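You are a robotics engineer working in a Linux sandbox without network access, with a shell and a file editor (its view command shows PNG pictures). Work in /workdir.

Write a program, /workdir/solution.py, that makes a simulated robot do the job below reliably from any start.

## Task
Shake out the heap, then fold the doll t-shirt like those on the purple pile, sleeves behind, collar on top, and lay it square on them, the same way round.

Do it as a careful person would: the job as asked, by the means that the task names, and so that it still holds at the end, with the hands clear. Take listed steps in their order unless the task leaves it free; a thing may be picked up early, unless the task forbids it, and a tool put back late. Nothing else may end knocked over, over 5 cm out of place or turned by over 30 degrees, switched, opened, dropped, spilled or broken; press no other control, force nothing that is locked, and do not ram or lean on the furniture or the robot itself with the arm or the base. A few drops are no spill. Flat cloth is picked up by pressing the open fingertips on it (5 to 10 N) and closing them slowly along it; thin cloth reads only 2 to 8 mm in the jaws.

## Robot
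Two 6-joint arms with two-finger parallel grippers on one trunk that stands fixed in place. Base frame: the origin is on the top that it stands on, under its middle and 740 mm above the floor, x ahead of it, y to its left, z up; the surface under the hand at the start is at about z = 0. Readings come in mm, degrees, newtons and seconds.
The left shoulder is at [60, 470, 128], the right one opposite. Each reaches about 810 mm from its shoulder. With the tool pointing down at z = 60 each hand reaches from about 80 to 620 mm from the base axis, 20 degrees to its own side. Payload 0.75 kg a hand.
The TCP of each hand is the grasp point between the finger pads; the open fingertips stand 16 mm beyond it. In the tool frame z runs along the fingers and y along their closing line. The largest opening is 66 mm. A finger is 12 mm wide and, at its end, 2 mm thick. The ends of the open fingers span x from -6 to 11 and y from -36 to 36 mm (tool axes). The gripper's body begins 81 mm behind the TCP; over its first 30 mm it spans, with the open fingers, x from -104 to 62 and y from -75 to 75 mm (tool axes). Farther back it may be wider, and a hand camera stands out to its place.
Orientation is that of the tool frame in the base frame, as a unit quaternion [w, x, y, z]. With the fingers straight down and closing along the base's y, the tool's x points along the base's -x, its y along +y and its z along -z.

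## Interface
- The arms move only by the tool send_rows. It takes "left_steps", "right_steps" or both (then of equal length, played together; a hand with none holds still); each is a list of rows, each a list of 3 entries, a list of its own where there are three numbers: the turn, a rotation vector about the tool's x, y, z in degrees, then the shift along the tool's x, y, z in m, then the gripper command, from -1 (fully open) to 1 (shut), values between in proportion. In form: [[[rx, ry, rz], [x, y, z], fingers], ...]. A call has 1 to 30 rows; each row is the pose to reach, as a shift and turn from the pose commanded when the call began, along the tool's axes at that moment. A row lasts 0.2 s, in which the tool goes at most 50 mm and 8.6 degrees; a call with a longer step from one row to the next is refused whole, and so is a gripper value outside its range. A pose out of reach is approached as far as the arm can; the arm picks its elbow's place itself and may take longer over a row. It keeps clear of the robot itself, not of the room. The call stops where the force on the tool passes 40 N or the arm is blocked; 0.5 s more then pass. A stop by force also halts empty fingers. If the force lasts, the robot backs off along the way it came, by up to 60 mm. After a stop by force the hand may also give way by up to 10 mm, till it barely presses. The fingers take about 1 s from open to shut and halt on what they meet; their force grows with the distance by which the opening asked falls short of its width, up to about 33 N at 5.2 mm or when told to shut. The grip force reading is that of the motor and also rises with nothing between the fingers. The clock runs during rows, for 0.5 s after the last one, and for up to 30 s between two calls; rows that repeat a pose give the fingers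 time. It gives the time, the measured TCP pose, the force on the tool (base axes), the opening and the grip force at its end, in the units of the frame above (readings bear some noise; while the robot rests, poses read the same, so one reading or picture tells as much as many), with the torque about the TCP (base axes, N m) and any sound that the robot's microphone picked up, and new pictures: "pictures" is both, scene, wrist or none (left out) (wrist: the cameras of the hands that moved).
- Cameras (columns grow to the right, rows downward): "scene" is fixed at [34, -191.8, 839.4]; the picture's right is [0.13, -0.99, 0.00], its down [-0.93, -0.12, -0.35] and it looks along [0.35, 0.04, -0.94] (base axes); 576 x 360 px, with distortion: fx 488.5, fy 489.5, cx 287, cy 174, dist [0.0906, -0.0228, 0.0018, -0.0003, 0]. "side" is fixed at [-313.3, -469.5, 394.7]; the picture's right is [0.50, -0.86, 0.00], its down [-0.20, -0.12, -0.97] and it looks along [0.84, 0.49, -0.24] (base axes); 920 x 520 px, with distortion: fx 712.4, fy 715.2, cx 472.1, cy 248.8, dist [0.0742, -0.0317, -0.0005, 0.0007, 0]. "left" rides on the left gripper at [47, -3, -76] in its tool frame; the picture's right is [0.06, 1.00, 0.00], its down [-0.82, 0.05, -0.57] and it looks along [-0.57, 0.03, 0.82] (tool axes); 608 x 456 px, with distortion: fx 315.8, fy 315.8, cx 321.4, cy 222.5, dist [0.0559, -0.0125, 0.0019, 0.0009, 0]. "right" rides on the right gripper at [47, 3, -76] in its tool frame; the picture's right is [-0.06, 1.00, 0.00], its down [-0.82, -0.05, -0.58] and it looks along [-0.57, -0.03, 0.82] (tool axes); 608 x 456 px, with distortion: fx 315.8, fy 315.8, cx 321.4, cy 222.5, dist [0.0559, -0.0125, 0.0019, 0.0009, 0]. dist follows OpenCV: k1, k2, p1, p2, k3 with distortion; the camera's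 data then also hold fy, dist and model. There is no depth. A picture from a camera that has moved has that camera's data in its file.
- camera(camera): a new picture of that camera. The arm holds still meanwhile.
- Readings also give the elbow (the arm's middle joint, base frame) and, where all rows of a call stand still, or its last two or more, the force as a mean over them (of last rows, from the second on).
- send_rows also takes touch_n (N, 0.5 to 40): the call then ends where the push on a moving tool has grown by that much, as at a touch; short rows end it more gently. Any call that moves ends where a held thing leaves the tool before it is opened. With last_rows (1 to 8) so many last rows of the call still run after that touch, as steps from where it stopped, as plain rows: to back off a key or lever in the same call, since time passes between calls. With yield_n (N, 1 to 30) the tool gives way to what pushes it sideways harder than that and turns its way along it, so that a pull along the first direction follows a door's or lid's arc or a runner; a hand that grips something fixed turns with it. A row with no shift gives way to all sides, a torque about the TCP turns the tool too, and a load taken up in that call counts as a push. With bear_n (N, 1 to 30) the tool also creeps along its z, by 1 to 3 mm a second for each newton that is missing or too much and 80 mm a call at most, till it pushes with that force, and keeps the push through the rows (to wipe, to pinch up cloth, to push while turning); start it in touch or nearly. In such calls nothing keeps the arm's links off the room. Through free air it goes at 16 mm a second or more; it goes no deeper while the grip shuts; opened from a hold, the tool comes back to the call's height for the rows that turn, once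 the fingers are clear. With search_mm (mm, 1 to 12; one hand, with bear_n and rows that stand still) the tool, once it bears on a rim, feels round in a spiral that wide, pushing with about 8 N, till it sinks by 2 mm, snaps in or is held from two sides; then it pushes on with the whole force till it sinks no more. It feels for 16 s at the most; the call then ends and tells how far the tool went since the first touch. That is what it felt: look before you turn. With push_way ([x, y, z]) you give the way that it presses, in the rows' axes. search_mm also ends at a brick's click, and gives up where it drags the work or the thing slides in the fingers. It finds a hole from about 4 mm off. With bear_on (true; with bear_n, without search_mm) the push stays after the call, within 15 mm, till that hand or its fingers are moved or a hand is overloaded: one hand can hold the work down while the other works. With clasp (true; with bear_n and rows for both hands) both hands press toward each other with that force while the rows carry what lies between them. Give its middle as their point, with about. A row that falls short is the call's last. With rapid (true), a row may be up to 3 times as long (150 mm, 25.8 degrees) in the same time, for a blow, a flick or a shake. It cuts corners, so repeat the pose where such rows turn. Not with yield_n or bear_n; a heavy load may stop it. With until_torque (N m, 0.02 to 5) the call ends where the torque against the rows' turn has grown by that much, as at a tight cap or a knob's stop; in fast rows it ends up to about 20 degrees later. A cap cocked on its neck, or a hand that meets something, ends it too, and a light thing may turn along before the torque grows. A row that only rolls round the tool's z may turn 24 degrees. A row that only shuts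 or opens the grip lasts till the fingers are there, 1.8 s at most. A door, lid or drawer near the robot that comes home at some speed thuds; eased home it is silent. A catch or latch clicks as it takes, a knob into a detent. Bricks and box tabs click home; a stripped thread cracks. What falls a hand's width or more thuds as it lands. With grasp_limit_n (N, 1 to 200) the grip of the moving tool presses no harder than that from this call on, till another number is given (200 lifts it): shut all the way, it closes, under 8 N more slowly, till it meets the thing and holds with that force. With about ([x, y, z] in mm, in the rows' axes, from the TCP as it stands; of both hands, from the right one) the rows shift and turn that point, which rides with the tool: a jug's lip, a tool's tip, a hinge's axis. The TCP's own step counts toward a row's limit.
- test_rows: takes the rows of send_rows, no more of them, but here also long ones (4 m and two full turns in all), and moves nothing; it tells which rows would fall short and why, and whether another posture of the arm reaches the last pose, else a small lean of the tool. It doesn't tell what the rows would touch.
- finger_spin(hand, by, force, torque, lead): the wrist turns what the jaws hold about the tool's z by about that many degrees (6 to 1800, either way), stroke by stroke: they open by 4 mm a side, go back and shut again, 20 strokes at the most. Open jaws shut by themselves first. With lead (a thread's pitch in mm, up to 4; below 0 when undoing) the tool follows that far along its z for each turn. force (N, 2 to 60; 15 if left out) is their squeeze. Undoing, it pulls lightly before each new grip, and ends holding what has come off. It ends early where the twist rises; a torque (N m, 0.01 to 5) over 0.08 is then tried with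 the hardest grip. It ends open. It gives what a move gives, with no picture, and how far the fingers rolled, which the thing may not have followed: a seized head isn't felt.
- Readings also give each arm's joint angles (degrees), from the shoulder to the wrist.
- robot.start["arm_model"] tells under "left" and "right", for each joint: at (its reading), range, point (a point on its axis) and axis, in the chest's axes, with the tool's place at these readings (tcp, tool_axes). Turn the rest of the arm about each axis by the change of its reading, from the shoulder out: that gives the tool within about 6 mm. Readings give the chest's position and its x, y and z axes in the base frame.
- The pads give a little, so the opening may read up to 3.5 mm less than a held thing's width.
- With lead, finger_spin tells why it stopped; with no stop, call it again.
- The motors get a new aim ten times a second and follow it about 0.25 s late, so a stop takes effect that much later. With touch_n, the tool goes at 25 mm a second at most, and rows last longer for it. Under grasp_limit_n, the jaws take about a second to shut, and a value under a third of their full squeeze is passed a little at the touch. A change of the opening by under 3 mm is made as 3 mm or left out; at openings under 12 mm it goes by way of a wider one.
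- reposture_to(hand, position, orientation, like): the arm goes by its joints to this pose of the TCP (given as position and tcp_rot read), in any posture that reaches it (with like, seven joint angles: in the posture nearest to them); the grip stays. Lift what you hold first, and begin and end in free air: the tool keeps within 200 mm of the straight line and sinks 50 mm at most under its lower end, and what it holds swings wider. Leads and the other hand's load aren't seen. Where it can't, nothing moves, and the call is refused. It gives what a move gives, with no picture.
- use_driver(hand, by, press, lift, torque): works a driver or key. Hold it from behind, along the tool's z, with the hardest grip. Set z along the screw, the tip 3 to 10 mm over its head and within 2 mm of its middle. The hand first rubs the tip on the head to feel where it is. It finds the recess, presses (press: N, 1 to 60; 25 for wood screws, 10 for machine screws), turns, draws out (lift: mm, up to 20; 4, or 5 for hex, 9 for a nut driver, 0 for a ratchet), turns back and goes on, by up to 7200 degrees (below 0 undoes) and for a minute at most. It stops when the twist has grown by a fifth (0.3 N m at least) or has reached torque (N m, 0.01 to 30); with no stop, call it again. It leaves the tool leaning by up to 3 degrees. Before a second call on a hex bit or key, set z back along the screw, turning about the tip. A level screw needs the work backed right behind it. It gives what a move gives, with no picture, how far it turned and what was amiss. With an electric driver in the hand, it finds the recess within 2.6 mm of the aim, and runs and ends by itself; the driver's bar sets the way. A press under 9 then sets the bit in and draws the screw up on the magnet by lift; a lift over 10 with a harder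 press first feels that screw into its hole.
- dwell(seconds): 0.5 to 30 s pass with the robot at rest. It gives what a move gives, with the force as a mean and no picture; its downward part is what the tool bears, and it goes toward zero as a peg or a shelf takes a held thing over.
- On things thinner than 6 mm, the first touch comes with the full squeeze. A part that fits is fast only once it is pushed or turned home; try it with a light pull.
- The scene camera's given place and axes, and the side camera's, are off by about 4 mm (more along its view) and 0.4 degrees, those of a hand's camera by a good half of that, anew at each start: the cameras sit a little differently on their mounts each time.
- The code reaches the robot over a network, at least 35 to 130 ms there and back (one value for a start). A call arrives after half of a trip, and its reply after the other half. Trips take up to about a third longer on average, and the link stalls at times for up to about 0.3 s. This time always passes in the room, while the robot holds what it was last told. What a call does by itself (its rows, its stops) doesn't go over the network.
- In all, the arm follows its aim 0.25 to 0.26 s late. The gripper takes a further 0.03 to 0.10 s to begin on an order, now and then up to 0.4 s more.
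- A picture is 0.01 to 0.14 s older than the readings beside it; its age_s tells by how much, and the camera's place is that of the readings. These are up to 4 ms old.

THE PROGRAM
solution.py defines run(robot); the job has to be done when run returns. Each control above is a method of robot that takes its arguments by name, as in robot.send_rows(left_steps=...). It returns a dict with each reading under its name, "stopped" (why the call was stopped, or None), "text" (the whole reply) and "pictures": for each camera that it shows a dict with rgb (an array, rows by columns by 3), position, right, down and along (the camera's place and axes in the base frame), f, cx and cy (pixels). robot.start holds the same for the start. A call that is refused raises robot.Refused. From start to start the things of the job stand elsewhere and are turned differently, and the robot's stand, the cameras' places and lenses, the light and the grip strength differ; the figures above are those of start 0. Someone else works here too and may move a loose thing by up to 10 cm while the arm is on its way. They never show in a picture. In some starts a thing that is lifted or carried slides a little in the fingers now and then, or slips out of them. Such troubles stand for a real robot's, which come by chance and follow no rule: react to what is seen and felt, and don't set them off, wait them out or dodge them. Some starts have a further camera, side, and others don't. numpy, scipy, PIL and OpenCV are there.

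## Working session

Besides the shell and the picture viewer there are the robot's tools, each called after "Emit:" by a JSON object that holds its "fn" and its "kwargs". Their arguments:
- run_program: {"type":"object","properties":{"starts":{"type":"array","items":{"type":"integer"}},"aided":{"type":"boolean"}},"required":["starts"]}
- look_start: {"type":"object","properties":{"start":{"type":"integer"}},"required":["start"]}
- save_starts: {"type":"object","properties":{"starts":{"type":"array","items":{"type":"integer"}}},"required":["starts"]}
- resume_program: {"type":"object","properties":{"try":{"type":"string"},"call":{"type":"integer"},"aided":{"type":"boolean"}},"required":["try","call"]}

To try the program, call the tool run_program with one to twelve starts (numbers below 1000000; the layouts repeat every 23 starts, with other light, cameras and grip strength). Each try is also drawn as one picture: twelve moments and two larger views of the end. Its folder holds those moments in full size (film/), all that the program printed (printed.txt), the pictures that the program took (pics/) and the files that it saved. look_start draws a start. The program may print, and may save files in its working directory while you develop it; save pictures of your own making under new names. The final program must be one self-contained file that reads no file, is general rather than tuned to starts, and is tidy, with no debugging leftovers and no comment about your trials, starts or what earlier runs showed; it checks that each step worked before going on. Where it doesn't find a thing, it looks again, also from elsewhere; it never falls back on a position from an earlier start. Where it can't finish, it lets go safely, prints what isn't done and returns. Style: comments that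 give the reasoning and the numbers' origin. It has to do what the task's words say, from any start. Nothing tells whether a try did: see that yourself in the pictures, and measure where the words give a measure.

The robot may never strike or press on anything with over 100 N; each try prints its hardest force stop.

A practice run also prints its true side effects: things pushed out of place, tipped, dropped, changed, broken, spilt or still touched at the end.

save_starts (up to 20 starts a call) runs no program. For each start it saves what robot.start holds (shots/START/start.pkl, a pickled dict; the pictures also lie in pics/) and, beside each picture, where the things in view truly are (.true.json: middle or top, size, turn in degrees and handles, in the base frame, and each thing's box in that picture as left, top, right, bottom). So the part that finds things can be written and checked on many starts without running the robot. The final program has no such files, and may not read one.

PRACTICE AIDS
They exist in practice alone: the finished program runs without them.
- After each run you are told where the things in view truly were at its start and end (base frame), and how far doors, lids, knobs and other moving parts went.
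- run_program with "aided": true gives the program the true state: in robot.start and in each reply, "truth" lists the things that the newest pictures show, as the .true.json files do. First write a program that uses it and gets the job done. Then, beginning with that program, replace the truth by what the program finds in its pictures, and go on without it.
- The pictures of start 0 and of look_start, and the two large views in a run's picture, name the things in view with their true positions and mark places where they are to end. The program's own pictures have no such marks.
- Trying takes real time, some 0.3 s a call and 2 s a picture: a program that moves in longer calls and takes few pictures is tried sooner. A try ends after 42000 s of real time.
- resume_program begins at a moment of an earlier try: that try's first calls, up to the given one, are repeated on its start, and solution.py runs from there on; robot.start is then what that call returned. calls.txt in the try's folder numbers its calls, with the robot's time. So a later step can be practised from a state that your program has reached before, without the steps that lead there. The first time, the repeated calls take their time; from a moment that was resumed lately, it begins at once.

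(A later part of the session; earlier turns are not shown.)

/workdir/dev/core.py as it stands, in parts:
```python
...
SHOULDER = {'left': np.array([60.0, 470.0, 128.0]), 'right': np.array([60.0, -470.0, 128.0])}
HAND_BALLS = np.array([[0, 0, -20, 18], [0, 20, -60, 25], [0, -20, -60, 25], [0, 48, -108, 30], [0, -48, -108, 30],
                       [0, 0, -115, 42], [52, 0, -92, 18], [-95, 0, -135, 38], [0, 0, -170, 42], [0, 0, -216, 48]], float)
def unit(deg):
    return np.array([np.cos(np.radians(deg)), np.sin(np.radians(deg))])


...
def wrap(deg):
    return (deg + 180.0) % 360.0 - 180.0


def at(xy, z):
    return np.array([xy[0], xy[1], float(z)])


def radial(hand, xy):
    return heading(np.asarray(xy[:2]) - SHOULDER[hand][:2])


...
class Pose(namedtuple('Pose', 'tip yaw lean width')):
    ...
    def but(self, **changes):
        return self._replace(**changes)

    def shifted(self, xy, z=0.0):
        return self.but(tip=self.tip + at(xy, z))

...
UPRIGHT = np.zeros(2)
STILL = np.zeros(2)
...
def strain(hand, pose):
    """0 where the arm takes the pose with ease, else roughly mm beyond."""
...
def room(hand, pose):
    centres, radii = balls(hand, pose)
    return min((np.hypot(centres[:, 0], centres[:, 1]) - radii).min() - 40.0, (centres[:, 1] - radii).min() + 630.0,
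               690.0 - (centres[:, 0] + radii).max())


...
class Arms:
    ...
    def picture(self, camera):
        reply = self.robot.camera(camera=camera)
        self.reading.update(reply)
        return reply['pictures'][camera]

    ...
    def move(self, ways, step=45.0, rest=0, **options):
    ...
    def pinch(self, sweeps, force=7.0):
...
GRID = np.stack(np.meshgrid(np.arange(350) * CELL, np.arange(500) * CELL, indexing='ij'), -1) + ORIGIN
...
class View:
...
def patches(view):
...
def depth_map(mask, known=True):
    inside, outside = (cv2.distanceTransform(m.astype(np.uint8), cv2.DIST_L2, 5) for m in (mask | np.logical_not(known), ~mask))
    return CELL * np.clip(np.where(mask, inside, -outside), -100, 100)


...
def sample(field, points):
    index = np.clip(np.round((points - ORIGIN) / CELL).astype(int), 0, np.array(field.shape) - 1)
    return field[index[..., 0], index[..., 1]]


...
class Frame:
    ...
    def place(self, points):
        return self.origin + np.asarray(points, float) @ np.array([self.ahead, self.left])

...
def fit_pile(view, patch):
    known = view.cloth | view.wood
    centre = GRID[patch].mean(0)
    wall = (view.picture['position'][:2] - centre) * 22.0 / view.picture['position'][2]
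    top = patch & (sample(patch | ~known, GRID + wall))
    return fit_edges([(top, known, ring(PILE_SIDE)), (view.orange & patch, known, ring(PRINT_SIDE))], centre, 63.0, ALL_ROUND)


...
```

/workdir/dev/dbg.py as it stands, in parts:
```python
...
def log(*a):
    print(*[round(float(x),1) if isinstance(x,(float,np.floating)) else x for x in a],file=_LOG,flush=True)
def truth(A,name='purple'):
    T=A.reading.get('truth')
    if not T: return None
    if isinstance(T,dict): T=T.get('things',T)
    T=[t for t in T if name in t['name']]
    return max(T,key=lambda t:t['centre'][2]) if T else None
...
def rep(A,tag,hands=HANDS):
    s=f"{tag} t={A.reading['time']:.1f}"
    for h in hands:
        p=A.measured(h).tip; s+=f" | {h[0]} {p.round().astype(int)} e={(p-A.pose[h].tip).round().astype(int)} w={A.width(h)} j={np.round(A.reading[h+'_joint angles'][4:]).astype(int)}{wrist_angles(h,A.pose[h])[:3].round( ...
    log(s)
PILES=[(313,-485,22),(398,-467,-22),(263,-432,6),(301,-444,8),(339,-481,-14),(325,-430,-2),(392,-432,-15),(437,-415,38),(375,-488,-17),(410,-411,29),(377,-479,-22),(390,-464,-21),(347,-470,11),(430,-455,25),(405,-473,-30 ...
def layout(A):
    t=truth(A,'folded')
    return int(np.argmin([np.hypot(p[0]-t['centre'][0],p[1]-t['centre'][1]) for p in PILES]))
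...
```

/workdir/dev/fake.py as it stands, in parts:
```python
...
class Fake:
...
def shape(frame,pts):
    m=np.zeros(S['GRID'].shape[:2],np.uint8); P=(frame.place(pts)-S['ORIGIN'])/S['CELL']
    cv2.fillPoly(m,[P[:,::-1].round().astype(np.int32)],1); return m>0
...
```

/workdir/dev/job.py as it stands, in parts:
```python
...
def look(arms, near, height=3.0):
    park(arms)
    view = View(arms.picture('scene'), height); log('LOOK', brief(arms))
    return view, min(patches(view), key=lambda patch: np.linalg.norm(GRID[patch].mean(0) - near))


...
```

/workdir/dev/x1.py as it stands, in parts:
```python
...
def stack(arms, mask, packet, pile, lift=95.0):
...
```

View /workdir/view/a.png

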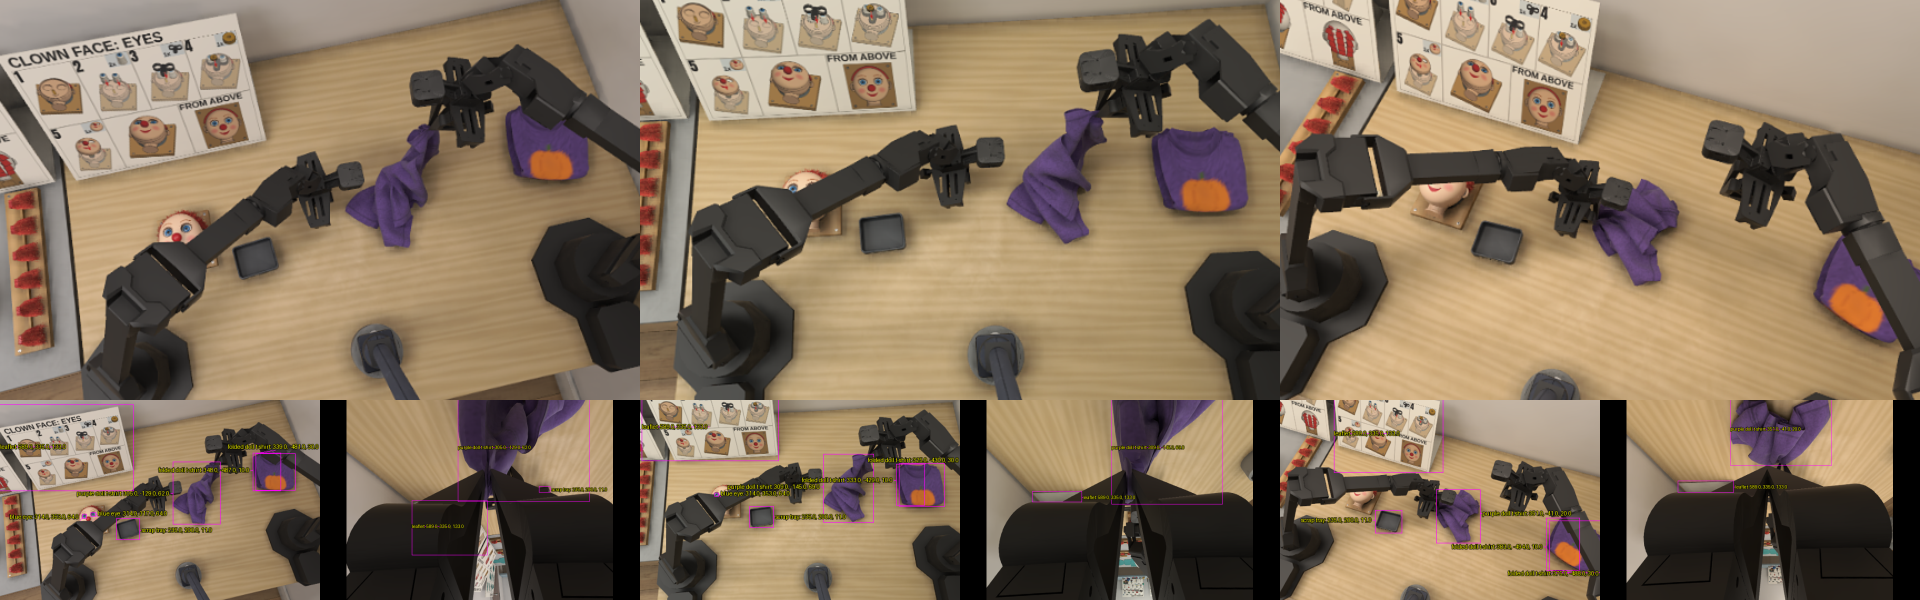

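```bash
cd /workdir; python3 - <<'E'
import re,glob,numpy as np
for d in sorted(glob.glob('runs/02[3-6]_start*')+glob.glob('runs/01[0-9]_start*')):
    try: L=open(d+'/log.txt').read().split('\n')
    except: continue
    g=[l for l in L if l.startswith(' grasp')][:2]
    if len(g)<2: continue
    P=[];Y=[]
    try:
        for l in g:
            m=re.match(r' grasp \w+ \[\s*(\S+)\s+(\S+)\s*\] (\S+)',l); P.append(np.array([float(m[1]),float(m[2])])); Y.append(float(m[3]))
    except Exception as e: continue
    ax=np.degrees(np.arctan2(*(P[0]-P[1])[::-1]))
    if not 150<np.linalg.norm(P[0]-P[1])<200: continue
    rel=[(y+90-ax+90)%180-90 for y in Y]
    w=[l for l in L if l.startswith('pinch')]
    lost=any(l.startswith('LOST') for l in L[:12])
    op=[re.search(r'open=(\S+)',l)[1] for l in L if 'open=' in l][1:3]
    print(d[5:],int(ax),int(np.linalg.norm(P[0]-P[1])),np.round(rel),Y,re.findall(r'w=(\S+)',w[0]) if w else '', 'LOST' if lost else '',op)
E
```

```text
014_start0 152 188 [-73. -33.] [-10.0, 30.0]   []
014_start1 124 186 [-75. -45.] [-40.0, -10.0] ['4.2', '3.5']  ['0.17', '0.57']
014_start10 128 188 [-68. -38.] [-30.0, -0.0] ['3.8', '4.0']  ['0.24', '0.63']
014_start11 112 186 [-73. -33.] [-50.0, -10.0]   []
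014_start2 144 186 [-75. -35.] [-20.0, 20.0] ['4.8', '4.4']  ['0.19', '0.58']
014_start3 116 182 [-76. -36.] [-50.0, -10.0] ['3.1', '3.4']  ['0.19', '0.54']
014_start4 144 182 [ 36. -34.] [-90.0, 20.0] ['3.7', '3.0'] LOST []
014_start5 130 184 [29. 49.] [-110.0, 90.0] ['3.2', '3.5']  ['0.28', '0.67']
014_start6 123 190 [-74. -44.] [-40.0, -10.0]   []
014_start7 128 190 [-68.  52.] [-30.0, 90.0] ['13.4', '13.4'] LOST []
014_start8 132 185 [27. 57.] [-110.0, 100.0]   []
014_start9 142 188 [-73. -43.] [-20.0, 10.0] ['5.5', '4.8']  ['0.23', '0.58']
019_start0 152 188 [-73. -33.] [-10.0, 30.0] ['3.4', '3.1']  ['0.19', '0.6']
019_start1 124 186 [-75. -45.] [-40.0, -10.0] ['4.2', '3.5']  ['0.19', '0.57']
019_start10 128 188 [-68. -38.] [-30.0, -0.0] ['5.0', '4.0']  ['0.21', '0.63']
019_start11 112 186 [-73. -33.] [-50.0, -10.0] ['4.4', '1.4']  ['0.21', '0.56']
019_start2 144 186 [-75. -35.] [-20.0, 20.0] ['3.1', '3.1']  ['0.2', '0.58']
019_start3 116 182 [-76. -36.] [-50.0, -10.0] ['3.9', '4.8']  ['0.22', '0.55']
019_start4 144 182 [ 36. -34.] [-90.0, 20.0] ['3.3', '4.8'] LOST []
019_start5 130 184 [29. 49.] [-110.0, 90.0] ['4.5', '5.5']  ['0.2', '0.6']
025_start0 152 188 [-73. -33.] [-10.0, 30.0] ['4.4', '4.1']  ['0.61', '0.86']
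025_start1 124 186 [-75. -45.] [-40.0, -10.0] ['3.5', '3.5']  ['0.57', '0.8']
025_start10 128 188 [-68. -38.] [-30.0, -0.0] ['4.0', '4.8']  ['0.59', '0.8']
025_start12 124 184 [-74. -44.] [-40.0, -10.0] ['3.9', '3.1']  ['0.61', '0.83']
025_start2 144 186 [-75. -35.] [-20.0, 20.0] ['4.8', '3.7']  ['0.61', '0.84']
025_start20 146 187 [-66. -36.] [-10.0, 20.0] ['4.8', '4.6']  ['0.6', '0.73']
025_start3 116 182 [-76. -36.] [-50.0, -10.0] ['2.8', '5.0']  ['0.56', '0.84']
025_start5 130 184 [29. 49.] [-110.0, 90.0] ['3.0', '4.8'] LOST []
026_start0 152 188 [-73. -33.] [-10.0, 30.0] ['3.4', '4.4']  ['0.6', '0.98']
026_start1 124 186 [-75. -45.] [-40.0, -10.0] ['4.3', '3.5']  ['0.6', '0.96']
026_start10 128 188 [-68. -38.] [-30.0, -0.0] ['5.6', '3.2']  ['0.59', '0.97']
026_start11 112 186 [-73. -33.] [-50.0, -10.0] ['3.7', '0.7']  ['0.61', '0.89']
026_start12 124 184 [-74. -44.] [-40.0, -10.0] ['4.9', '3.9']  ['0.6', '0.97']
026_start2 144 186 [-75. -35.] [-20.0, 20.0] ['4.4', '4.8']  ['0.57', '0.95']
026_start3 116 182 [-76. -36.] [-50.0, -10.0] ['2.8', '4.5']  ['0.58', '0.96']
026_start4 144 182 [ 36. -34.] [-90.0, 20.0] ['5.5', '4.4'] LOST []
026_start5 130 184 [29. 49.] [-110.0, 90.0] ['3.8', '3.5'] LOST []
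026_start6 123 190 [-74. -44.] [-40.0, -10.0] ['3.5', '4.1']  ['0.59', '0.95']
026_start7 128 190 [-68.  52.] [-30.0, 90.0] ['1.3', '4.2']  ['0.6', '0.92']
026_start8 132 185 [27. 57.] [-110.0, 100.0] ['3.6', '4.6'] LOST []
```

```bash
cd /workdir
cat > dev/push.py <<'E'


# ---------------------------------------------------------------- pushing the pile
PUSH_WAYS = np.array([1, 1j, -1, -1j])
PUSH_EDGES = np.array([82.0, 89.0, 82.0, 89.0])
PILE_RIM = np.array([a + 1j * b for a in (-82.0, 0.0, 82.0) for b in (-89.0, 0.0, 89.0)])
GYRATION = 90.0


def swept(spot, angle, shift, turn):
    """Where a steady motion (shift in the pile's own axes, turn in radians) takes the pile."""
    return spot + shift * np.sinc(turn / (2 * np.pi)) * np.exp(1j * (angle + turn / 2)), angle + turn


def side_of(shift):
    return np.round(np.angle(shift) / (np.pi / 2)).astype(int) % 4


def push_price(shift, turn):
    own = shift / PUSH_WAYS[side_of(shift)]
    off = (GYRATION ** 2 * turn + PUSH_EDGES[side_of(shift)] * own.imag) / np.maximum(own.real, 1.0)
    steady = (np.abs(off) < 23.0) & (np.abs(own.imag) < 0.42 * own.real)
    return np.where(steady, 120.0 + own.real + 0.08 * off ** 2, np.inf)


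def hindrance(free, spot, angle, shift, turn):
    def space(points):
        return sample(free, np.stack([points.real, points.imag], -1))

    parts = np.linspace(0.0, 1.0, 7)[:, None]
    spots, angles = swept(spot, angle, parts * shift, parts * turn)
    rim = space(spots + np.exp(1j * angles) * PILE_RIM[:, None, None]).min(0)
    side = side_of(shift)
    hand = spots[:1] - np.exp(1j * angles[:1]) * PUSH_WAYS[side] * (PUSH_EDGES[side] + 25.0 + np.array([[-40j], [40j]]))
    return (30.0 * np.maximum(0.0, np.minimum(rim[[0, -1]].min(0), 18.0) - rim.min(0)) + 30.0 * np.maximum(0.0, 8.0 - rim[-1])
            + 30.0 * np.maximum(0.0, 12.0 - space(hand).min(0)) + 1.5 * np.maximum(0.0, -540.0 - hand.imag.mean(0)))


def plan_push(free, pile, goal, slack):
    """The first push of the cheapest series of up to three that brings the pile to the goal."""
    side, length, slope, off = (a.ravel() for a in np.meshgrid(
        range(4), (30.0, 55.0, 85.0, 125.0, 180.0), (-0.4, -0.2, 0.0, 0.2, 0.4), (-20.0, -10.0, 0.0, 10.0, 20.0)))
    shift, turn = PUSH_WAYS[side] * length * (1 + 1j * slope), length * (off - PUSH_EDGES[side] * slope) / GYRATION ** 2
    start, end = ((complex(*frame.origin), np.radians(frame.angle)) for frame in (pile, goal))
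    firsts = np.append(push_price(shift, turn) + hindrance(free, *start, shift, turn), 0.0)
    lasts = push_price(shift, turn) + hindrance(free, *swept(*end, -shift, -turn), shift, turn)
    misses = np.array([a.ravel() for a in np.meshgrid(*[np.linspace(-0.6, 0.6, 5)] * 3)])
    lasts = np.append(lasts, 60.0 * (misses ** 2).sum(0))
    misses *= np.array(slack)[:, None]
    a, alpha = (v[:, None] for v in swept(*start, np.append(shift, 0.0), np.append(turn, 0.0)))
    b, beta = swept(*end, np.append(-shift, misses[0] + 1j * misses[1]), np.append(-turn, np.radians(misses[2])))
    middle_turn = beta - alpha
    middle = (b - a) / swept(0.0, alpha, 1.0, middle_turn)[0]
    prices = firsts[:, None] + push_price(middle, middle_turn) + lasts
    i, j = np.unravel_index(np.argsort(prices, axis=None)[:6000], prices.shape)
    prices = prices[i, j] + hindrance(free, a[i, 0], alpha[i, 0], middle[i, j], middle_turn[i, j])
    i, j = i[prices.argmin()], j[prices.argmin()]
    log('  plan', prices.min(), [(int(side_of(s)), int(abs(s)), int(np.degrees(t))) for s, t in ([(shift[i], turn[i])] if i < len(shift) else []) + [(middle[i, j], middle_turn[i, j])] + ([(shift[j], turn[j])] if j < len(shift) else [])])
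    return (shift[i], turn[i]) if i < len(shift) else (middle[i, j], middle_turn[i, j])


def free_table(taken):
    x, y = GRID[..., 0], GRID[..., 1]
    fixed = (y < -630.0) | (x > 690.0) | (np.hypot(x, y) < 55.0) | (np.linalg.norm(GRID - SHOULDER['right'][:2], axis=-1) < 105.0)
    return depth_map(~(fixed | taken))


def pusher(frame, side, gap, z, flip):
    way = frame.angle + 90.0 * side
    for tilt in np.arange(22.0, -31.0, -3.0):
        back = PUSH_EDGES[side] + gap + (11.0 if flip else 6.0) + 0.45 * max(0.0, -tilt) * (gap > 0)
        pose = Pose(at(frame.origin - back * unit(way), z), way + flip, tilt * unit(way), 66.0)
        if room('right', pose) > 6 and strain('right', pose) == 0:
            break
    return pose


def push(arms, pile, shift, turn, top):
    side = int(side_of(shift))
    parts = np.linspace(0.0, 1.0, int(max(abs(shift) / 20.0, abs(np.degrees(turn)) / 4.0)) + 2)
    frames = [Frame((spot.real, spot.imag), np.degrees(angle))
              for spot, angle in zip(*swept(complex(*pile.origin), np.radians(pile.angle), parts * shift, parts * turn))]
    flips = {}
    for flip in (0.0, 180.0, -180.0, -360.0):
        ends = [pusher(frames[0], side, 20.0, 11.0, flip), pusher(frames[-1], side, 0.0, 11.0, flip)]
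        twist = max(abs(pose.yaw - radial('right', pose.tip)) for pose in ends)
        flips[flip] = 0.1 * twist + 5.0 * max(0.0, twist - 145.0) - sum(pose.lean @ unit(frame.angle + 90.0 * side) for pose, frame in zip(ends, (frames[0], frames[-1])))
    flip = min(flips, key=flips.get)
    first = pusher(frames[0], side, 20.0, 11.0, flip)
    arms.move({'right': [first.shifted(STILL, top + 45.0), first.shifted(STILL, top)]})
    arms.move({'right': [first]}, step=25); rep(arms, ' down', ['right'])
    arms.move({'right': [pusher(frame, side, 0.0, 11.0, flip) for frame in frames]}, step=25); rep(arms, ' pushed', ['right']); log('   tilt', first.lean @ unit(pile.angle + 90 * side), 'flip', flip)
    last = pusher(frames[-1], side, 18.0, 11.0, flip)
    arms.move({'right': [last, last.shifted(STILL, top + 30.0)]}, step=30)
    return frames[-1]
E
cat > dev/p1.py <<'E'
from fake import *
import matplotlib
E
python3 - <<'E'
import re
s=open('/workdir/dev/core.py').read()
s=s.replace("return min((np.hypot(centres[:, 0], centres[:, 1]) - radii).min() - 40.0, (centres[:, 1] - radii).min() + 630.0,",
"mast = np.hypot(*(centres[:, :2] - centres[:, 2:] * MAST).T) - np.where(centres[:, 2] - radii < 100.0, 55.0, 22.0)\n    return min((mast - radii).min(), (centres[:, 1] - radii).min() + 630.0,")
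s=s.replace("HAND_BALLS = np","MAST = np.array([34.0, -192.0]) / 840.0\nHAND_BALLS = np",1)
open('/workdir/dev/core.py','w').write(s)
E
python3 - <<'E'
import pickle,numpy as np
for n in range(26):
    s=pickle.load(open(f'/workdir/shots/{n}/start.pkl','rb')); p=s['pictures']['scene']; print(n,np.round(p['position']),np.round(p['along'],2),round(p['f']),p['rgb'].shape[:2],'side' in s['pictures'])
E
python3 -c "import matplotlib; print(matplotlib.__version__)"; python3 -c "
import json;d=json.load(open('/workdir/shots/0/pics/000_scene.true.json'));d=d.get('things',d) if isinstance(d,dict) else d
for t in d:
    if 'shirt' in t['name']: print(t)"
```

```text
0 [  34. -192.  839.] [ 0.35  0.04 -0.94] 488 (360, 576) True
1 [   8. -138. 1237.] [ 0.22 -0.1  -0.97] 488 (360, 576) True
2 [ -30.  -22. 1021.] [ 0.35  0.04 -0.94] 480 (360, 576) True
3 [  68.  -81. 1060.] [ 0.26  0.08 -0.96] 488 (360, 576) True
4 [  64.  109. 1085.] [ 0.25 -0.06 -0.97] 455 (360, 576) True
5 [  30.   67. 1022.] [ 0.26 -0.02 -0.97] 472 (360, 576) True
6 [  29.  -85. 1002.] [ 0.33  0.12 -0.94] 488 (360, 576) True
7 [   9.  -29. 1070.] [ 0.32  0.05 -0.95] 454 (360, 576) True
8 [ -23.  -96. 1033.] [ 0.38  0.13 -0.92] 488 (360, 576) True
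9 [  86.  110. 1049.] [ 0.21  0.03 -0.98] 488 (360, 576) True
10 [  84. -134.  853.] [ 0.24 -0.04 -0.97] 488 (360, 576) True
11 [  44. -189.  820.] [ 0.42  0.05 -0.91] 488 (360, 576) True
12 [ 151.   14. 1066.] [ 0.17  0.04 -0.98] 484 (360, 576) True
13 [ 170.   96. 1079.] [ 0.16 -0.01 -0.99] 457 (360, 576) True
14 [118. -69. 849.] [ 0.21 -0.09 -0.97] 488 (360, 576) True
15 [ 349. -224.  837.] [-0.21  0.21 -0.96] 488 (360, 576) True
16 [  57.  -41. 1113.] [ 0.24 -0.01 -0.97] 419 (360, 576) True
17 [ 166.   -5. 1096.] [ 0.18  0.12 -0.98] 441 (360, 576) True
18 [  40.   20. 1065.] [ 0.28  0.02 -0.96] 454 (360, 576) True
19 [  72.   51. 1042.] [ 0.22 -0.01 -0.98] 457 (360, 576) True
20 [  -5. -110.  869.] [ 0.38 -0.12 -0.92] 488 (360, 576) True
21 [ 131. -223.  863.] [ 0.27  0.03 -0.96] 488 (360, 576) True
22 [  78. -211.  856.] [ 0.27  0.02 -0.96] 488 (360, 576) True
23 [  31. -174.  845.] [ 0.33 -0.01 -0.94] 488 (360, 576) True
24 [ -7. -98. 994.] [ 0.37  0.13 -0.92] 488 (360, 576) True
25 [254. -61. 889.] [-0.02 -0.23 -0.97] 488 (360, 576) True
{'name': 'purple doll t-shirt', 'centre': [400.0, -124.0, 21.0], 'corners': [[324.0, -51.0, 10.0], [357.0, -231.0, 14.0], [522.0, -165.0, 4.0], [403.0, -42.0, 27.0]], 'top_z': 62.0, 'own_corners': [[365.0, -219.0, 2.0], [409.0, -189.0, 21.0], [513.0, -172.0, 3.0], [336.0, -48.0, 1.0]], 'lies_open': 0.26, 'neck': [491.0, -126.0, 8.0], 'box': [227, 89, 331, 193]}
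{'name': 'folded doll t-shirt', 'centre': [313.0, -485.0, 30.0], 'size': [163.0, 178.0, 20.0], 'yaw': -68.0, 'tilt': 0, 'foot_top_z': [20.0, 40.0], 'box': [422, 167, 540, 268]}
{'name': 'folded doll t-shirt', 'centre': [319.0, -473.0, 10.0], 'size': [163.0, 178.0, 20.0], 'yaw': -70.0, 'tilt': 0, 'foot_top_z': [-2.0, 22.0], 'box': [416, 166, 472, 267]}Traceback (most recent call last):
  File "<string>", line 1, in <module>
    import matplotlib; print(matplotlib.__version__)
    ^^^^^^^^^^^^^^^^^
ModuleNotFoundError: No module named 'matplotlib'
```

```bash
cd /workdir; python3 - <<'E'
import cv2,numpy as np,pickle,sys
src=open('/workdir/dev/core.py').read(); S={}; exec(src,S)
ims=[]
for n in (15,25,21,13,17,14):
    s=pickle.load(open(f'/workdir/shots/{n}/start.pkl','rb')); p=s['pictures']['side']; c=np.array(s['pictures']['scene']['position'])
    p={k:(np.array(v) if isinstance(v,list) else v) for k,v in p.items()}
    im=p['rgb'][:,:,::-1].copy()
    u,v=S['project'](p,np.linspace(0,1,21)[:,None]*c)
    for a,b in zip(u,v): cv2.circle(im,(int(a),int(b)),4,(0,0,255),-1)
    im=cv2.resize(im,(613,346)); cv2.putText(im,str(n),(5,20),0,.7,(0,255,255),2); ims.append(im)
cv2.imwrite('/workdir/view/a.png',np.vstack([np.hstack(ims[:3]),np.hstack(ims[3:])]))
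E
```

```text
(no output)
```

View /workdir/view/a.png

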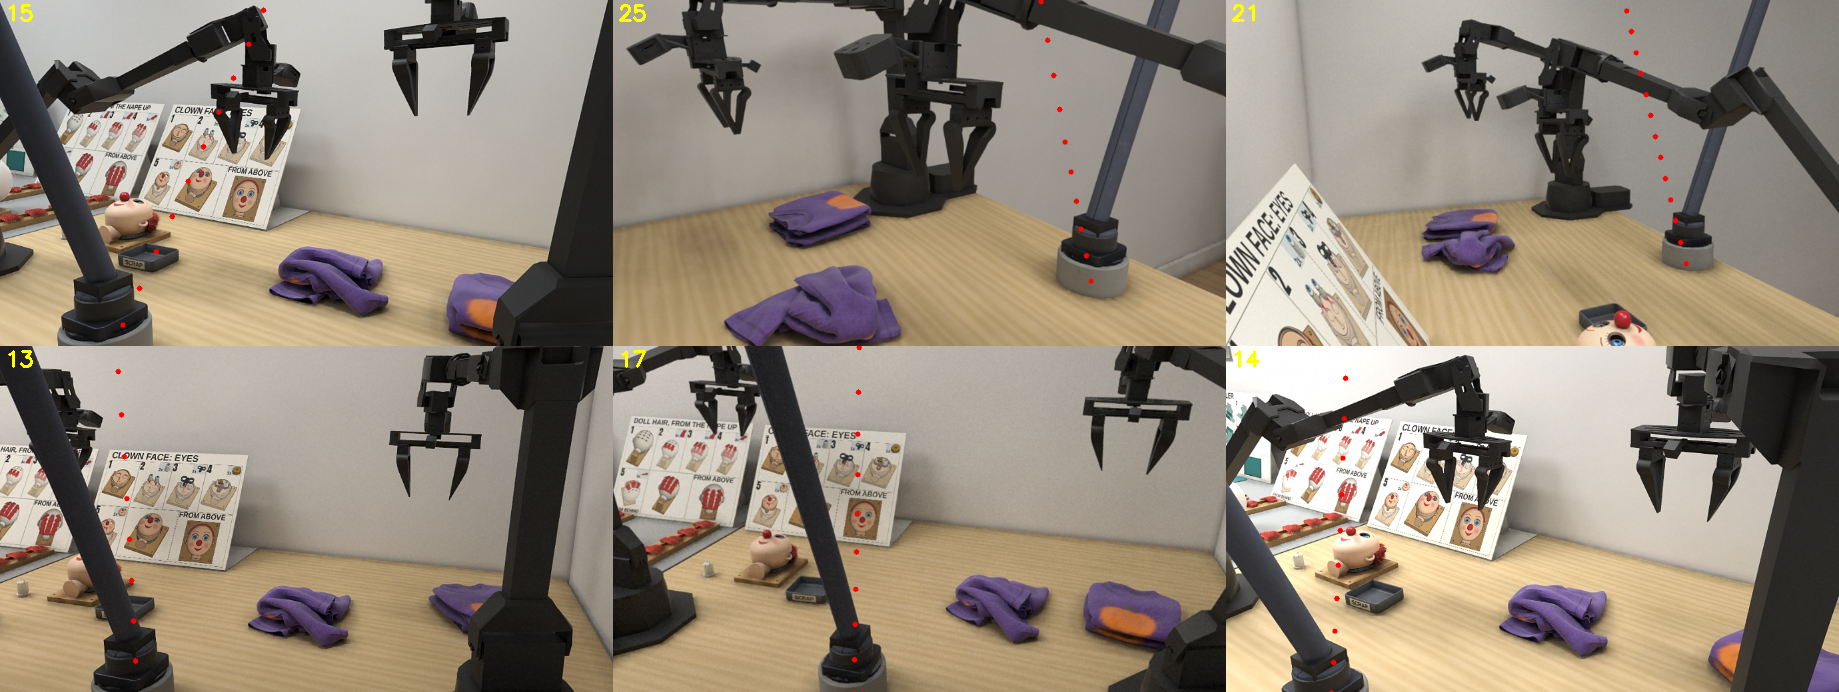

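```bash
cd /workdir
sed -i 's|^MAST = .*|MAST = np.array([-0.25, 0.0])|' dev/core.py
cat > dev/x9.py <<'E'


RUNWAY = Frame((648.0, 12.0), 19.0)
ALOFT = Pose(np.array([450.0, -505.0, 360.0]), 0.0, np.array([45.0, 0.0]), 66.0)


def piles(arms):
    T=arms.reading.get('truth',[]); T=T.get('things',T) if isinstance(T,dict) else T
    return sorted([(t['centre'][2],Frame(t['centre'][:2],t['yaw']+90)) for t in T if 'folded' in t['name']],key=lambda p:-p[0])


def see_pile(arms, guess):
    arms.move({'right': [ALOFT]}, step=48)
    view = View(arms.picture('scene'), 33.0)
    patch = min(patches(view), key=lambda patch: np.linalg.norm(GRID[patch].mean(0) - guess.origin))
    pile, misfit = fit_pile(view, patch)
    P = piles(arms)
    log('SEEN', pile.origin, pile.angle, misfit, '| rel guess', guess.local(pile.origin), wrap(pile.angle - guess.angle), '| truth rel seen', [(z, pile.local(f.origin), round(wrap(f.angle - pile.angle))) for z, f in P])
    return pile if misfit < 5 or not P else P[0][1]


def bring(arms, free, pile, goal, slack):
    for attempt in range(6):
        if (np.abs(np.append(goal.local(pile.origin), wrap(pile.angle - goal.angle))) < slack).all(): break
        pile = see_pile(arms, push(arms, pile, *plan_push(free, pile, goal, slack), 50.0))
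    log('DONE', attempt, goal.local(pile.origin), wrap(pile.angle - goal.angle), arms.reading['time'])
    return pile


def run(robot):
    arms = Arms(robot); n = layout(arms); log('layout', n)
    try:
        view, mask = look(arms, truth(arms)['centre'][:2])
        c = GRID[mask].mean(0)
        p = Pose(at(c, 20.0), 30.0, UPRIGHT, 50.0)
        arms.move({'right': [p.shifted(STILL, 80), p]}); arms.pinch({'right': STILL})
        q = Pose(np.array([590.0, -20.0, 50.0]), 30.0, UPRIGHT, 0.0)
        arms.move({'right': [arms.pose['right'].shifted(STILL, 30), q, q.but(width=50.0), q.but(width=50.0).shifted(STILL, 80)]})
        arms.move({'right': [Pose(np.array([360.0, -440.0, 240.0]), 180.0 - 90, np.array([0.0, -15.0]), 66.0)]}); arms.picture('right')
        arms.move({'right': [Pose(np.array([330.0, -440.0, 240.0]), 0.0, np.array([-20.0, 0.0]), 66.0)]}); arms.picture('right')
        home = see_pile(arms, Frame(PILES[n][:2], PILES[n][2]))
        local = RUNWAY.local(GRID)
        free = free_table((local[..., 0] > -340) & (np.abs(local[..., 1]) < 85))
        pile = bring(arms, free, home, Frame(RUNWAY.place([-452.0, 0.0]), RUNWAY.angle), (16.0, 16.0, 6.0))
        pile = bring(arms, free_table(False), pile, home, (12.0, 12.0, 5.0))
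    except Halt as why:
        print('halt', why); log('HALT', why)
E
cat > dev/build.sh <<'E'
cd /workdir; cat dev/core.py dev/dbg.py dev/job.py dev/push.py dev/$1.py > solution.py; python3 -c "import ast;ast.parse(open(\"solution.py\").read())"
E
sh dev/build.sh x9
cat > dev/f9.py <<'E'
from fake import *
import sys
F=S['Frame']; log=S['log']; G=S['GRID']; RW=S['RUNWAY']
rng=np.random.default_rng(0)
noise=float(sys.argv[2]) if len(sys.argv)>2 else 0
S['see_pile']=lambda A,g:(A.move({'right':[S['ALOFT']]},step=48),F(g.origin+noise*rng.normal(size=2),g.angle+.35*noise*rng.normal()))[1]
for n in eval(sys.argv[1]):
    R=Fake(n); A=S['Arms'](R); S['park'](A); P=S['PILES'][n]; home=F(P[:2],P[2]); log('---',n,P)
    local=RW.local(G); free=S['free_table']((local[...,0]>-340)&(np.abs(local[...,1])<85))
    t=time.process_time()
    p=S['bring'](A,free,home,F(RW.place([-452,0]),RW.angle),(16.,16.,6.))
    S['bring'](A,S['free_table'](False),p,home,(12.,12.,5.)); log('cpu',time.process_time()-t)
print(''.join(l for l in open('log.txt') if not l.startswith((' down',' pushed'))))
E
cd dev; python3 f9.py "[0,1,2,7,8,19]"
```

```text
--- 0 (313, -485, 22)
  plan 564.2 [(1, 361, -2)]
   ROOM right 32.7 [ 362.8 -608.4  106. ] -68.0 [ 10.9 -26.9]
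   ROOM right 32.7 [ 362.8 -608.4   44.3] -68.0 [ 10.9 -26.9]
   ROOM right 17.4 [ 356.7 -593.    11. ] -68.0 [ 10.9 -26.9]
   tilt -29.0 flip -180.0
DONE 1 [0. 0.] 0.0 17.0
  plan 484.8 [(3, 361, 2)]
   tilt 22.0 flip -180.0
DONE 1 [-0. -0.] 0.0 32.6
cpu 0.4
--- 1 (398, -467, -22)
  plan 642.1 [(2, 134, 29), (1, 274, 11)]
   tilt 22.0 flip -180.0
  plan 397.1 [(1, 274, 11)]
   ROOM right -6.9 [ 295.9 -516.   106. ] 97.0 [-2.  15.9]
   ROOM right -6.9 [ 295.9 -516.    44.3] 97.0 [-2.  15.9]
   tilt 16.0 flip 0.0
DONE 2 [0. 0.] 0.0 25.6
  plan 616.0 [(3, 134, 31), (3, 267, -72)]
   tilt 22.0 flip -180.0
  plan 371.0 [(3, 267, -72)]
   tilt 22.0 flip -180.0
DONE 2 [0. 0.] 0.0 55.8
cpu 0.6
--- 2 (263, -432, 6)
  plan 427.7 [(1, 300, 13)]
   ROOM right -7.7 [ 275.  -546.4  106. ] 96.0 [-0.4  4. ]
   ROOM right -7.7 [ 275.  -546.4   44.3] 96.0 [-0.4  4. ]
   ROOM right -7.2 [ 272.9 -526.5   11. ] 96.0 [-1.4 12.9]
   tilt 4.0 flip 0.0
DONE 1 [0. 0.] 0.0 16.0
  plan 433.0 [(3, 300, -13)]
   tilt 22.0 flip -180.0
DONE 1 [0. 0.] 0.0 30.6
cpu 0.3
--- 7 (437, -415, 38)
  plan 600.9 [(1, 183, -9), (1, 173, -9)]
   tilt 19.0 flip 0.0
  plan 292.9 [(1, 173, -9)]
   tilt 22.0 flip 0.0
DONE 2 [0. 0.] 0.0 28.4
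  plan 509.8 [(3, 355, 19)]
   tilt 22.0 flip -180.0
DONE 1 [0. 0.] 0.0 44.2
cpu 0.5
--- 8 (375, -488, -17)
  plan 664.4 [(2, 134, 20), (1, 291, 15)]
   tilt 22.0 flip -180.0
  plan 411.4 [(1, 291, 15)]
   ROOM right -6.1 [ 263.9 -538.5  106. ] 93.2 [-0.6 10. ]
   ROOM right -6.1 [ 263.9 -538.5   44.3] 93.2 [-0.6 10. ]
   ROOM right -12.9 [ 264.6 -498.9   11. ] 94.2 [-1.4 18.9]
   tilt 10.0 flip 0.0
DONE 2 [0. 0.] 0.0 24.4
  plan 525.2 [(3, 389, -36)]
   tilt 22.0 flip -180.0
DONE 1 [-3.6 -0. ] 0.0 39.4
cpu 0.5
--- 19 (444, -480, 28)
  plan 653.2 [(1, 413, -7)]
   ROOM right -7.2 [ 502.2 -589.5  106. ] 118.0 [  9.4 -17.7]
   ROOM right -7.2 [ 502.2 -589.5   44.3] 118.0 [  9.4 -17.7]
   ROOM right -7.8 [ 476.1 -548.6   11. ] 117.7 [-3.2  6.2]
   tilt -20.0 flip 0.0
DONE 1 [-9.6 -0.2] 1.8 17.6
  plan 553.0 [(3, 413, 7)]
   tilt 22.0 flip -180.0
DONE 1 [0. 0.] 0.0 33.8
cpu 0.4
```

```bash
cd /workdir; python3 - <<'E'
s=open('dev/push.py').read()
s=s.replace("+ 1.5 * np.maximum(0.0, -540.0 - hand.imag.mean(0)))","+ 0.08 * np.maximum(0.0, -530.0 - hand.imag.mean(0)) ** 2)")
s=s.replace("flips[flip] = 0.1 * twist +","flips[flip] = 0.1 * twist + 3.0 * max(0.0, -room('right', ends[0])) +")
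open('dev/push.py','w').write(s)
E
sh dev/build.sh x9; cd dev; python3 f9.py "range(23)" 4 | grep -v "ROOM right -" | cut -c1-110 | awk '{printf "%s ", $0} /^cpu/{print ""}' | sed 's/  */ /g; s/flip//g; s/plan//g; s/tilt/t/g; s/\.0 / /g'
```

```text
--- 0 (313, -485, 22)  727.8 [(0, 85, 6), (1, 357, -9)] t 22  0  514.1 [(1, 358, -9)] t 7  0 DONE 2 [-5.1 -2.2] 0.5 26  481.9 [(3, 359, 2)] t 22  -180 DONE 1 [6.3 1.6] -1 41.4 cpu 0.5 
--- 1 (398, -467, -22)  642.1 [(2, 134, 29), (1, 274, 11)] t 22  -180  396.8 [(1, 275, 11)] t 13  0 DONE 2 [-9.1 2.2] -1.7 25.6  639.6 [(3, 91, 27), (3, 312, -65)] t 22  -180  442.4 [(3, 311, -63)] t 22  -360 DONE 2 [-3.5 0.8] 2.8 53.8 cpu 0.5 
--- 2 (263, -432, 6)  438.6 [(1, 300, 13)] t 4  0 DONE 1 [ 4.3 -4.3] 0.5 16  434.2 [(3, 297, -13)] t 22  -180 DONE 1 [ 3.6 -0. ] -1 30.4 cpu 0.3 
--- 3 (301, -444, 8)  500.8 [(1, 319, 11)] t -5  0 DONE 1 [-4.1 -0.5] 0.3 15.8  439.2 [(3, 318, -11)] t 22  -180 DONE 1 [-4.1 -0.3] -0.2 30.6 cpu 0.3 
--- 4 (339, -481, -14)  675.5 [(2, 91, 13), (1, 305, 19)] t 22  -180  459.1 [(1, 304, 18)] t 1  0 DONE 2 [-2.6 0.4] 1.1 24.2  488.9 [(3, 371, -34)] t 22  -180 DONE 1 [ 7. -3.4] 2.1 39.2 cpu 0.5 
--- 5 (325, -430, -2)  573.5 [(2, 32, 6), (1, 293, 14)] t 22  -180  423.8 [(1, 292, 13)] t 10  0 DONE 2 [0.7 5.9] 2.7 23.6  438.1 [(3, 320, -23)] t 22  -180 DONE 1 [7. 5.5] 0.5 38.4 cpu 0.4 
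--- 6 (392, -432, -15)  615.8 [(2, 91, 25), (1, 274, 8)] t 22  -180  397.8 [(1, 273, 7)] t 16  0 DONE 2 [-4.4 3.2] 0.6 24.8  585.4 [(3, 134, 31), (3, 235, -66)] t 22  -180  339.4 [(3, 229, -63)] t 22  -180 DONE 2 [-0.5 -5. ] 3.9 54.8 cpu 0.7 
--- 7 (437, -415, 38)  600.9 [(1, 183, -9), (1, 173, -9)] t 19  0  290.7 [(1, 170, -8)] t 22  0 DONE 2 [7.7 2.9] 0.9 28.4  501.1 [(3, 355, 18)] t 22  -180 DONE 1 [-6.8 5.6] 1 44.2 cpu 0.4 
--- 8 (375, -488, -17)  668.8 [(2, 134, 20), (1, 291, 15)] t 22  -180  420.9 [(1, 294, 13)] t 7  0 DONE 2 [-5.9 -0.8] 1.3 24.4  524.4 [(3, 389, -37)] t 22  -180 DONE 1 [-5.8 7.7] 0.3 39.4 cpu 0.4 
--- 9 (410, -411, 29)  582.7 [(1, 125, 8), (1, 210, -18)] t 16  0  329.1 [(1, 210, -17)] t 22  0 DONE 2 [-4. 4.] 0.8 28.8  487.6 [(3, 339, 9)] t 22  -180 DONE 1 [ 3.1 -5.2] 2.4 44.2 cpu 0.6 
--- 10 (377, -479, -22)  646.2 [(2, 134, 29), (1, 282, 11)] t 22  -180  394.9 [(1, 275, 12)] t 13  0 DONE 2 [-2.5 1.9] 1.4 25.6  579.2 [(3, 387, -39)] t 22  -180 DONE 1 [-5.5 -9.3] 1.1 40.6 cpu 0.6 
--- 11 (390, -464, -21)  636.3 [(2, 134, 29), (1, 271, 10)] t 22  -180  387.5 [(1, 268, 9)] t 16  0 DONE 2 [-2. -3.8] 1.2 25.6  605.5 [(3, 91, 21), (3, 295, -61)] t 22  -180  408.6 [(3, 298, -61)] t 16  -180 DONE 2 [-8.9 -5.4] 0.7 54.4 cpu 0.8 
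--- 12 (347, -470, 11)  711 [(1, 358, 8)] t -23  0 DONE 1 [-4.5 -0.4] 0.3 16.8  479.2 [(3, 357, -8)] t 22  -180 DONE 1 [ 2.1 -3.5] 2 32 cpu 0.4 
--- 13 (430, -455, 25)  691.1 [(2, 32, 6), (1, 369, -12)] t 13  -180  521.1 [(1, 368, -14)] t 7  0 DONE 2 [4.1 2.2] 0.1 25.4  525.1 [(3, 383, 5)] t 22  -180 DONE 1 [-5.4 1.9] -1.1 41.2 cpu 0.5 
--- 14 (405, -473, -30)  655.5 [(2, 134, 37), (1, 276, 11)] t 7  -180  399.3 [(1, 274, 11)] t 16  0 DONE 2 [-5.3 -2.6] 0.4 26.2  643.6 [(3, 291, -49), (0, 125, 0)] t 22  -180  247.3 [(0, 126, 0)] t 22  0 DONE 2 [0.8 6.9] 1.6 49.8 cpu 0.6 
--- 15 (336, -401, 6)  545.2 [(2, 32, 6), (1, 272, 6)] t 22  -180  385.6 [(1, 264, 5)] t 19  0 DONE 2 [2.1 0.9] 0.5 24.6  413.6 [(3, 291, -13)] t 22  -180 DONE 1 [ 1.1 -1.6] -2.7 39 cpu 0.5 
--- 16 (386, -427, -27)  604.8 [(2, 134, 37), (1, 231, 8)] t 22  -180  354.5 [(1, 234, 6)] t 22  0 DONE 2 [-1. 0.7] -1.2 24.8  599.8 [(3, 193, -58), (0, 172, 13)] t 22  -180  296.4 [(0, 174, 15)] t 22  0 DONE 2 [1.3 0.2] -1.7 49.2 cpu 0.7 
--- 17 (312, -421, -8)  560.3 [(2, 59, 12), (1, 265, 14)] t 22  -180  381.3 [(1, 262, 14)] t 16  0 DONE 2 [-2.3 -0.2] 2.5 23.6  418.4 [(3, 303, -29)] t 22  -180 DONE 1 [-0.2 0.3] -2.1 38 cpu 0.4 
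--- 18 (418, -426, 10)  621 [(2, 59, 12), (1, 317, -3)] t 10  -180  450.9 [(1, 317, -3)] t 16  0 DONE 2 [-3.4 3.3] 2.3 25  535.5 [(3, 356, -9)] t 22  -180 DONE 1 [-4.8 -4.7] -0.6 40.2 cpu 0.4 
--- 19 (444, -480, 28)  795.2 [(0, 59, 16), (1, 438, -23)] t 22  0  636.1 [(1, 448, -25)] t 1  0 DONE 2 [-11.7 -3.7] 0.9 26.8  554.5 [(3, 410, 8)] t 22  -180 DONE 1 [-1.5 -1.2] 0.7 43 cpu 0.5 
--- 20 (371, -375, -20)  546.7 [(2, 134, 29), (1, 181, 9)] t 22  -180  295.5 [(1, 175, 9)] t 22  0 DONE 2 [-4.3 -6.7] -1.8 24.6  534.3 [(3, 193, -45), (0, 111, 8)] t 22  -180  230.1 [(0, 107, 8)] t 22  0 DONE 2 [ 7.9 -2.6] -0.8 48 cpu 0.6 
--- 21 (393, -377, -19)  562.3 [(2, 134, 29), (1, 190, 8)] t 22  -180  316.1 [(1, 187, 9)] t 22  0 DONE 2 [-4.4 -5.3] 1 24.8  546.1 [(3, 193, -45), (0, 126, 6)] t 22  -180  242.4 [(0, 122, 6)] t 22  0 DONE 2 [-4.3 -3.5] 1.9 48.8 cpu 0.6 
--- 22 (307, -406, 24)  409.4 [(1, 284, -5)] t 19  0 DONE 1 [3.5 8.6] -1.1 16.8  413.2 [(3, 293, 6)] t 22  -180 DONE 1 [ 1.8 -1.7] 0.8 31.6 cpu 0.4 
 
```

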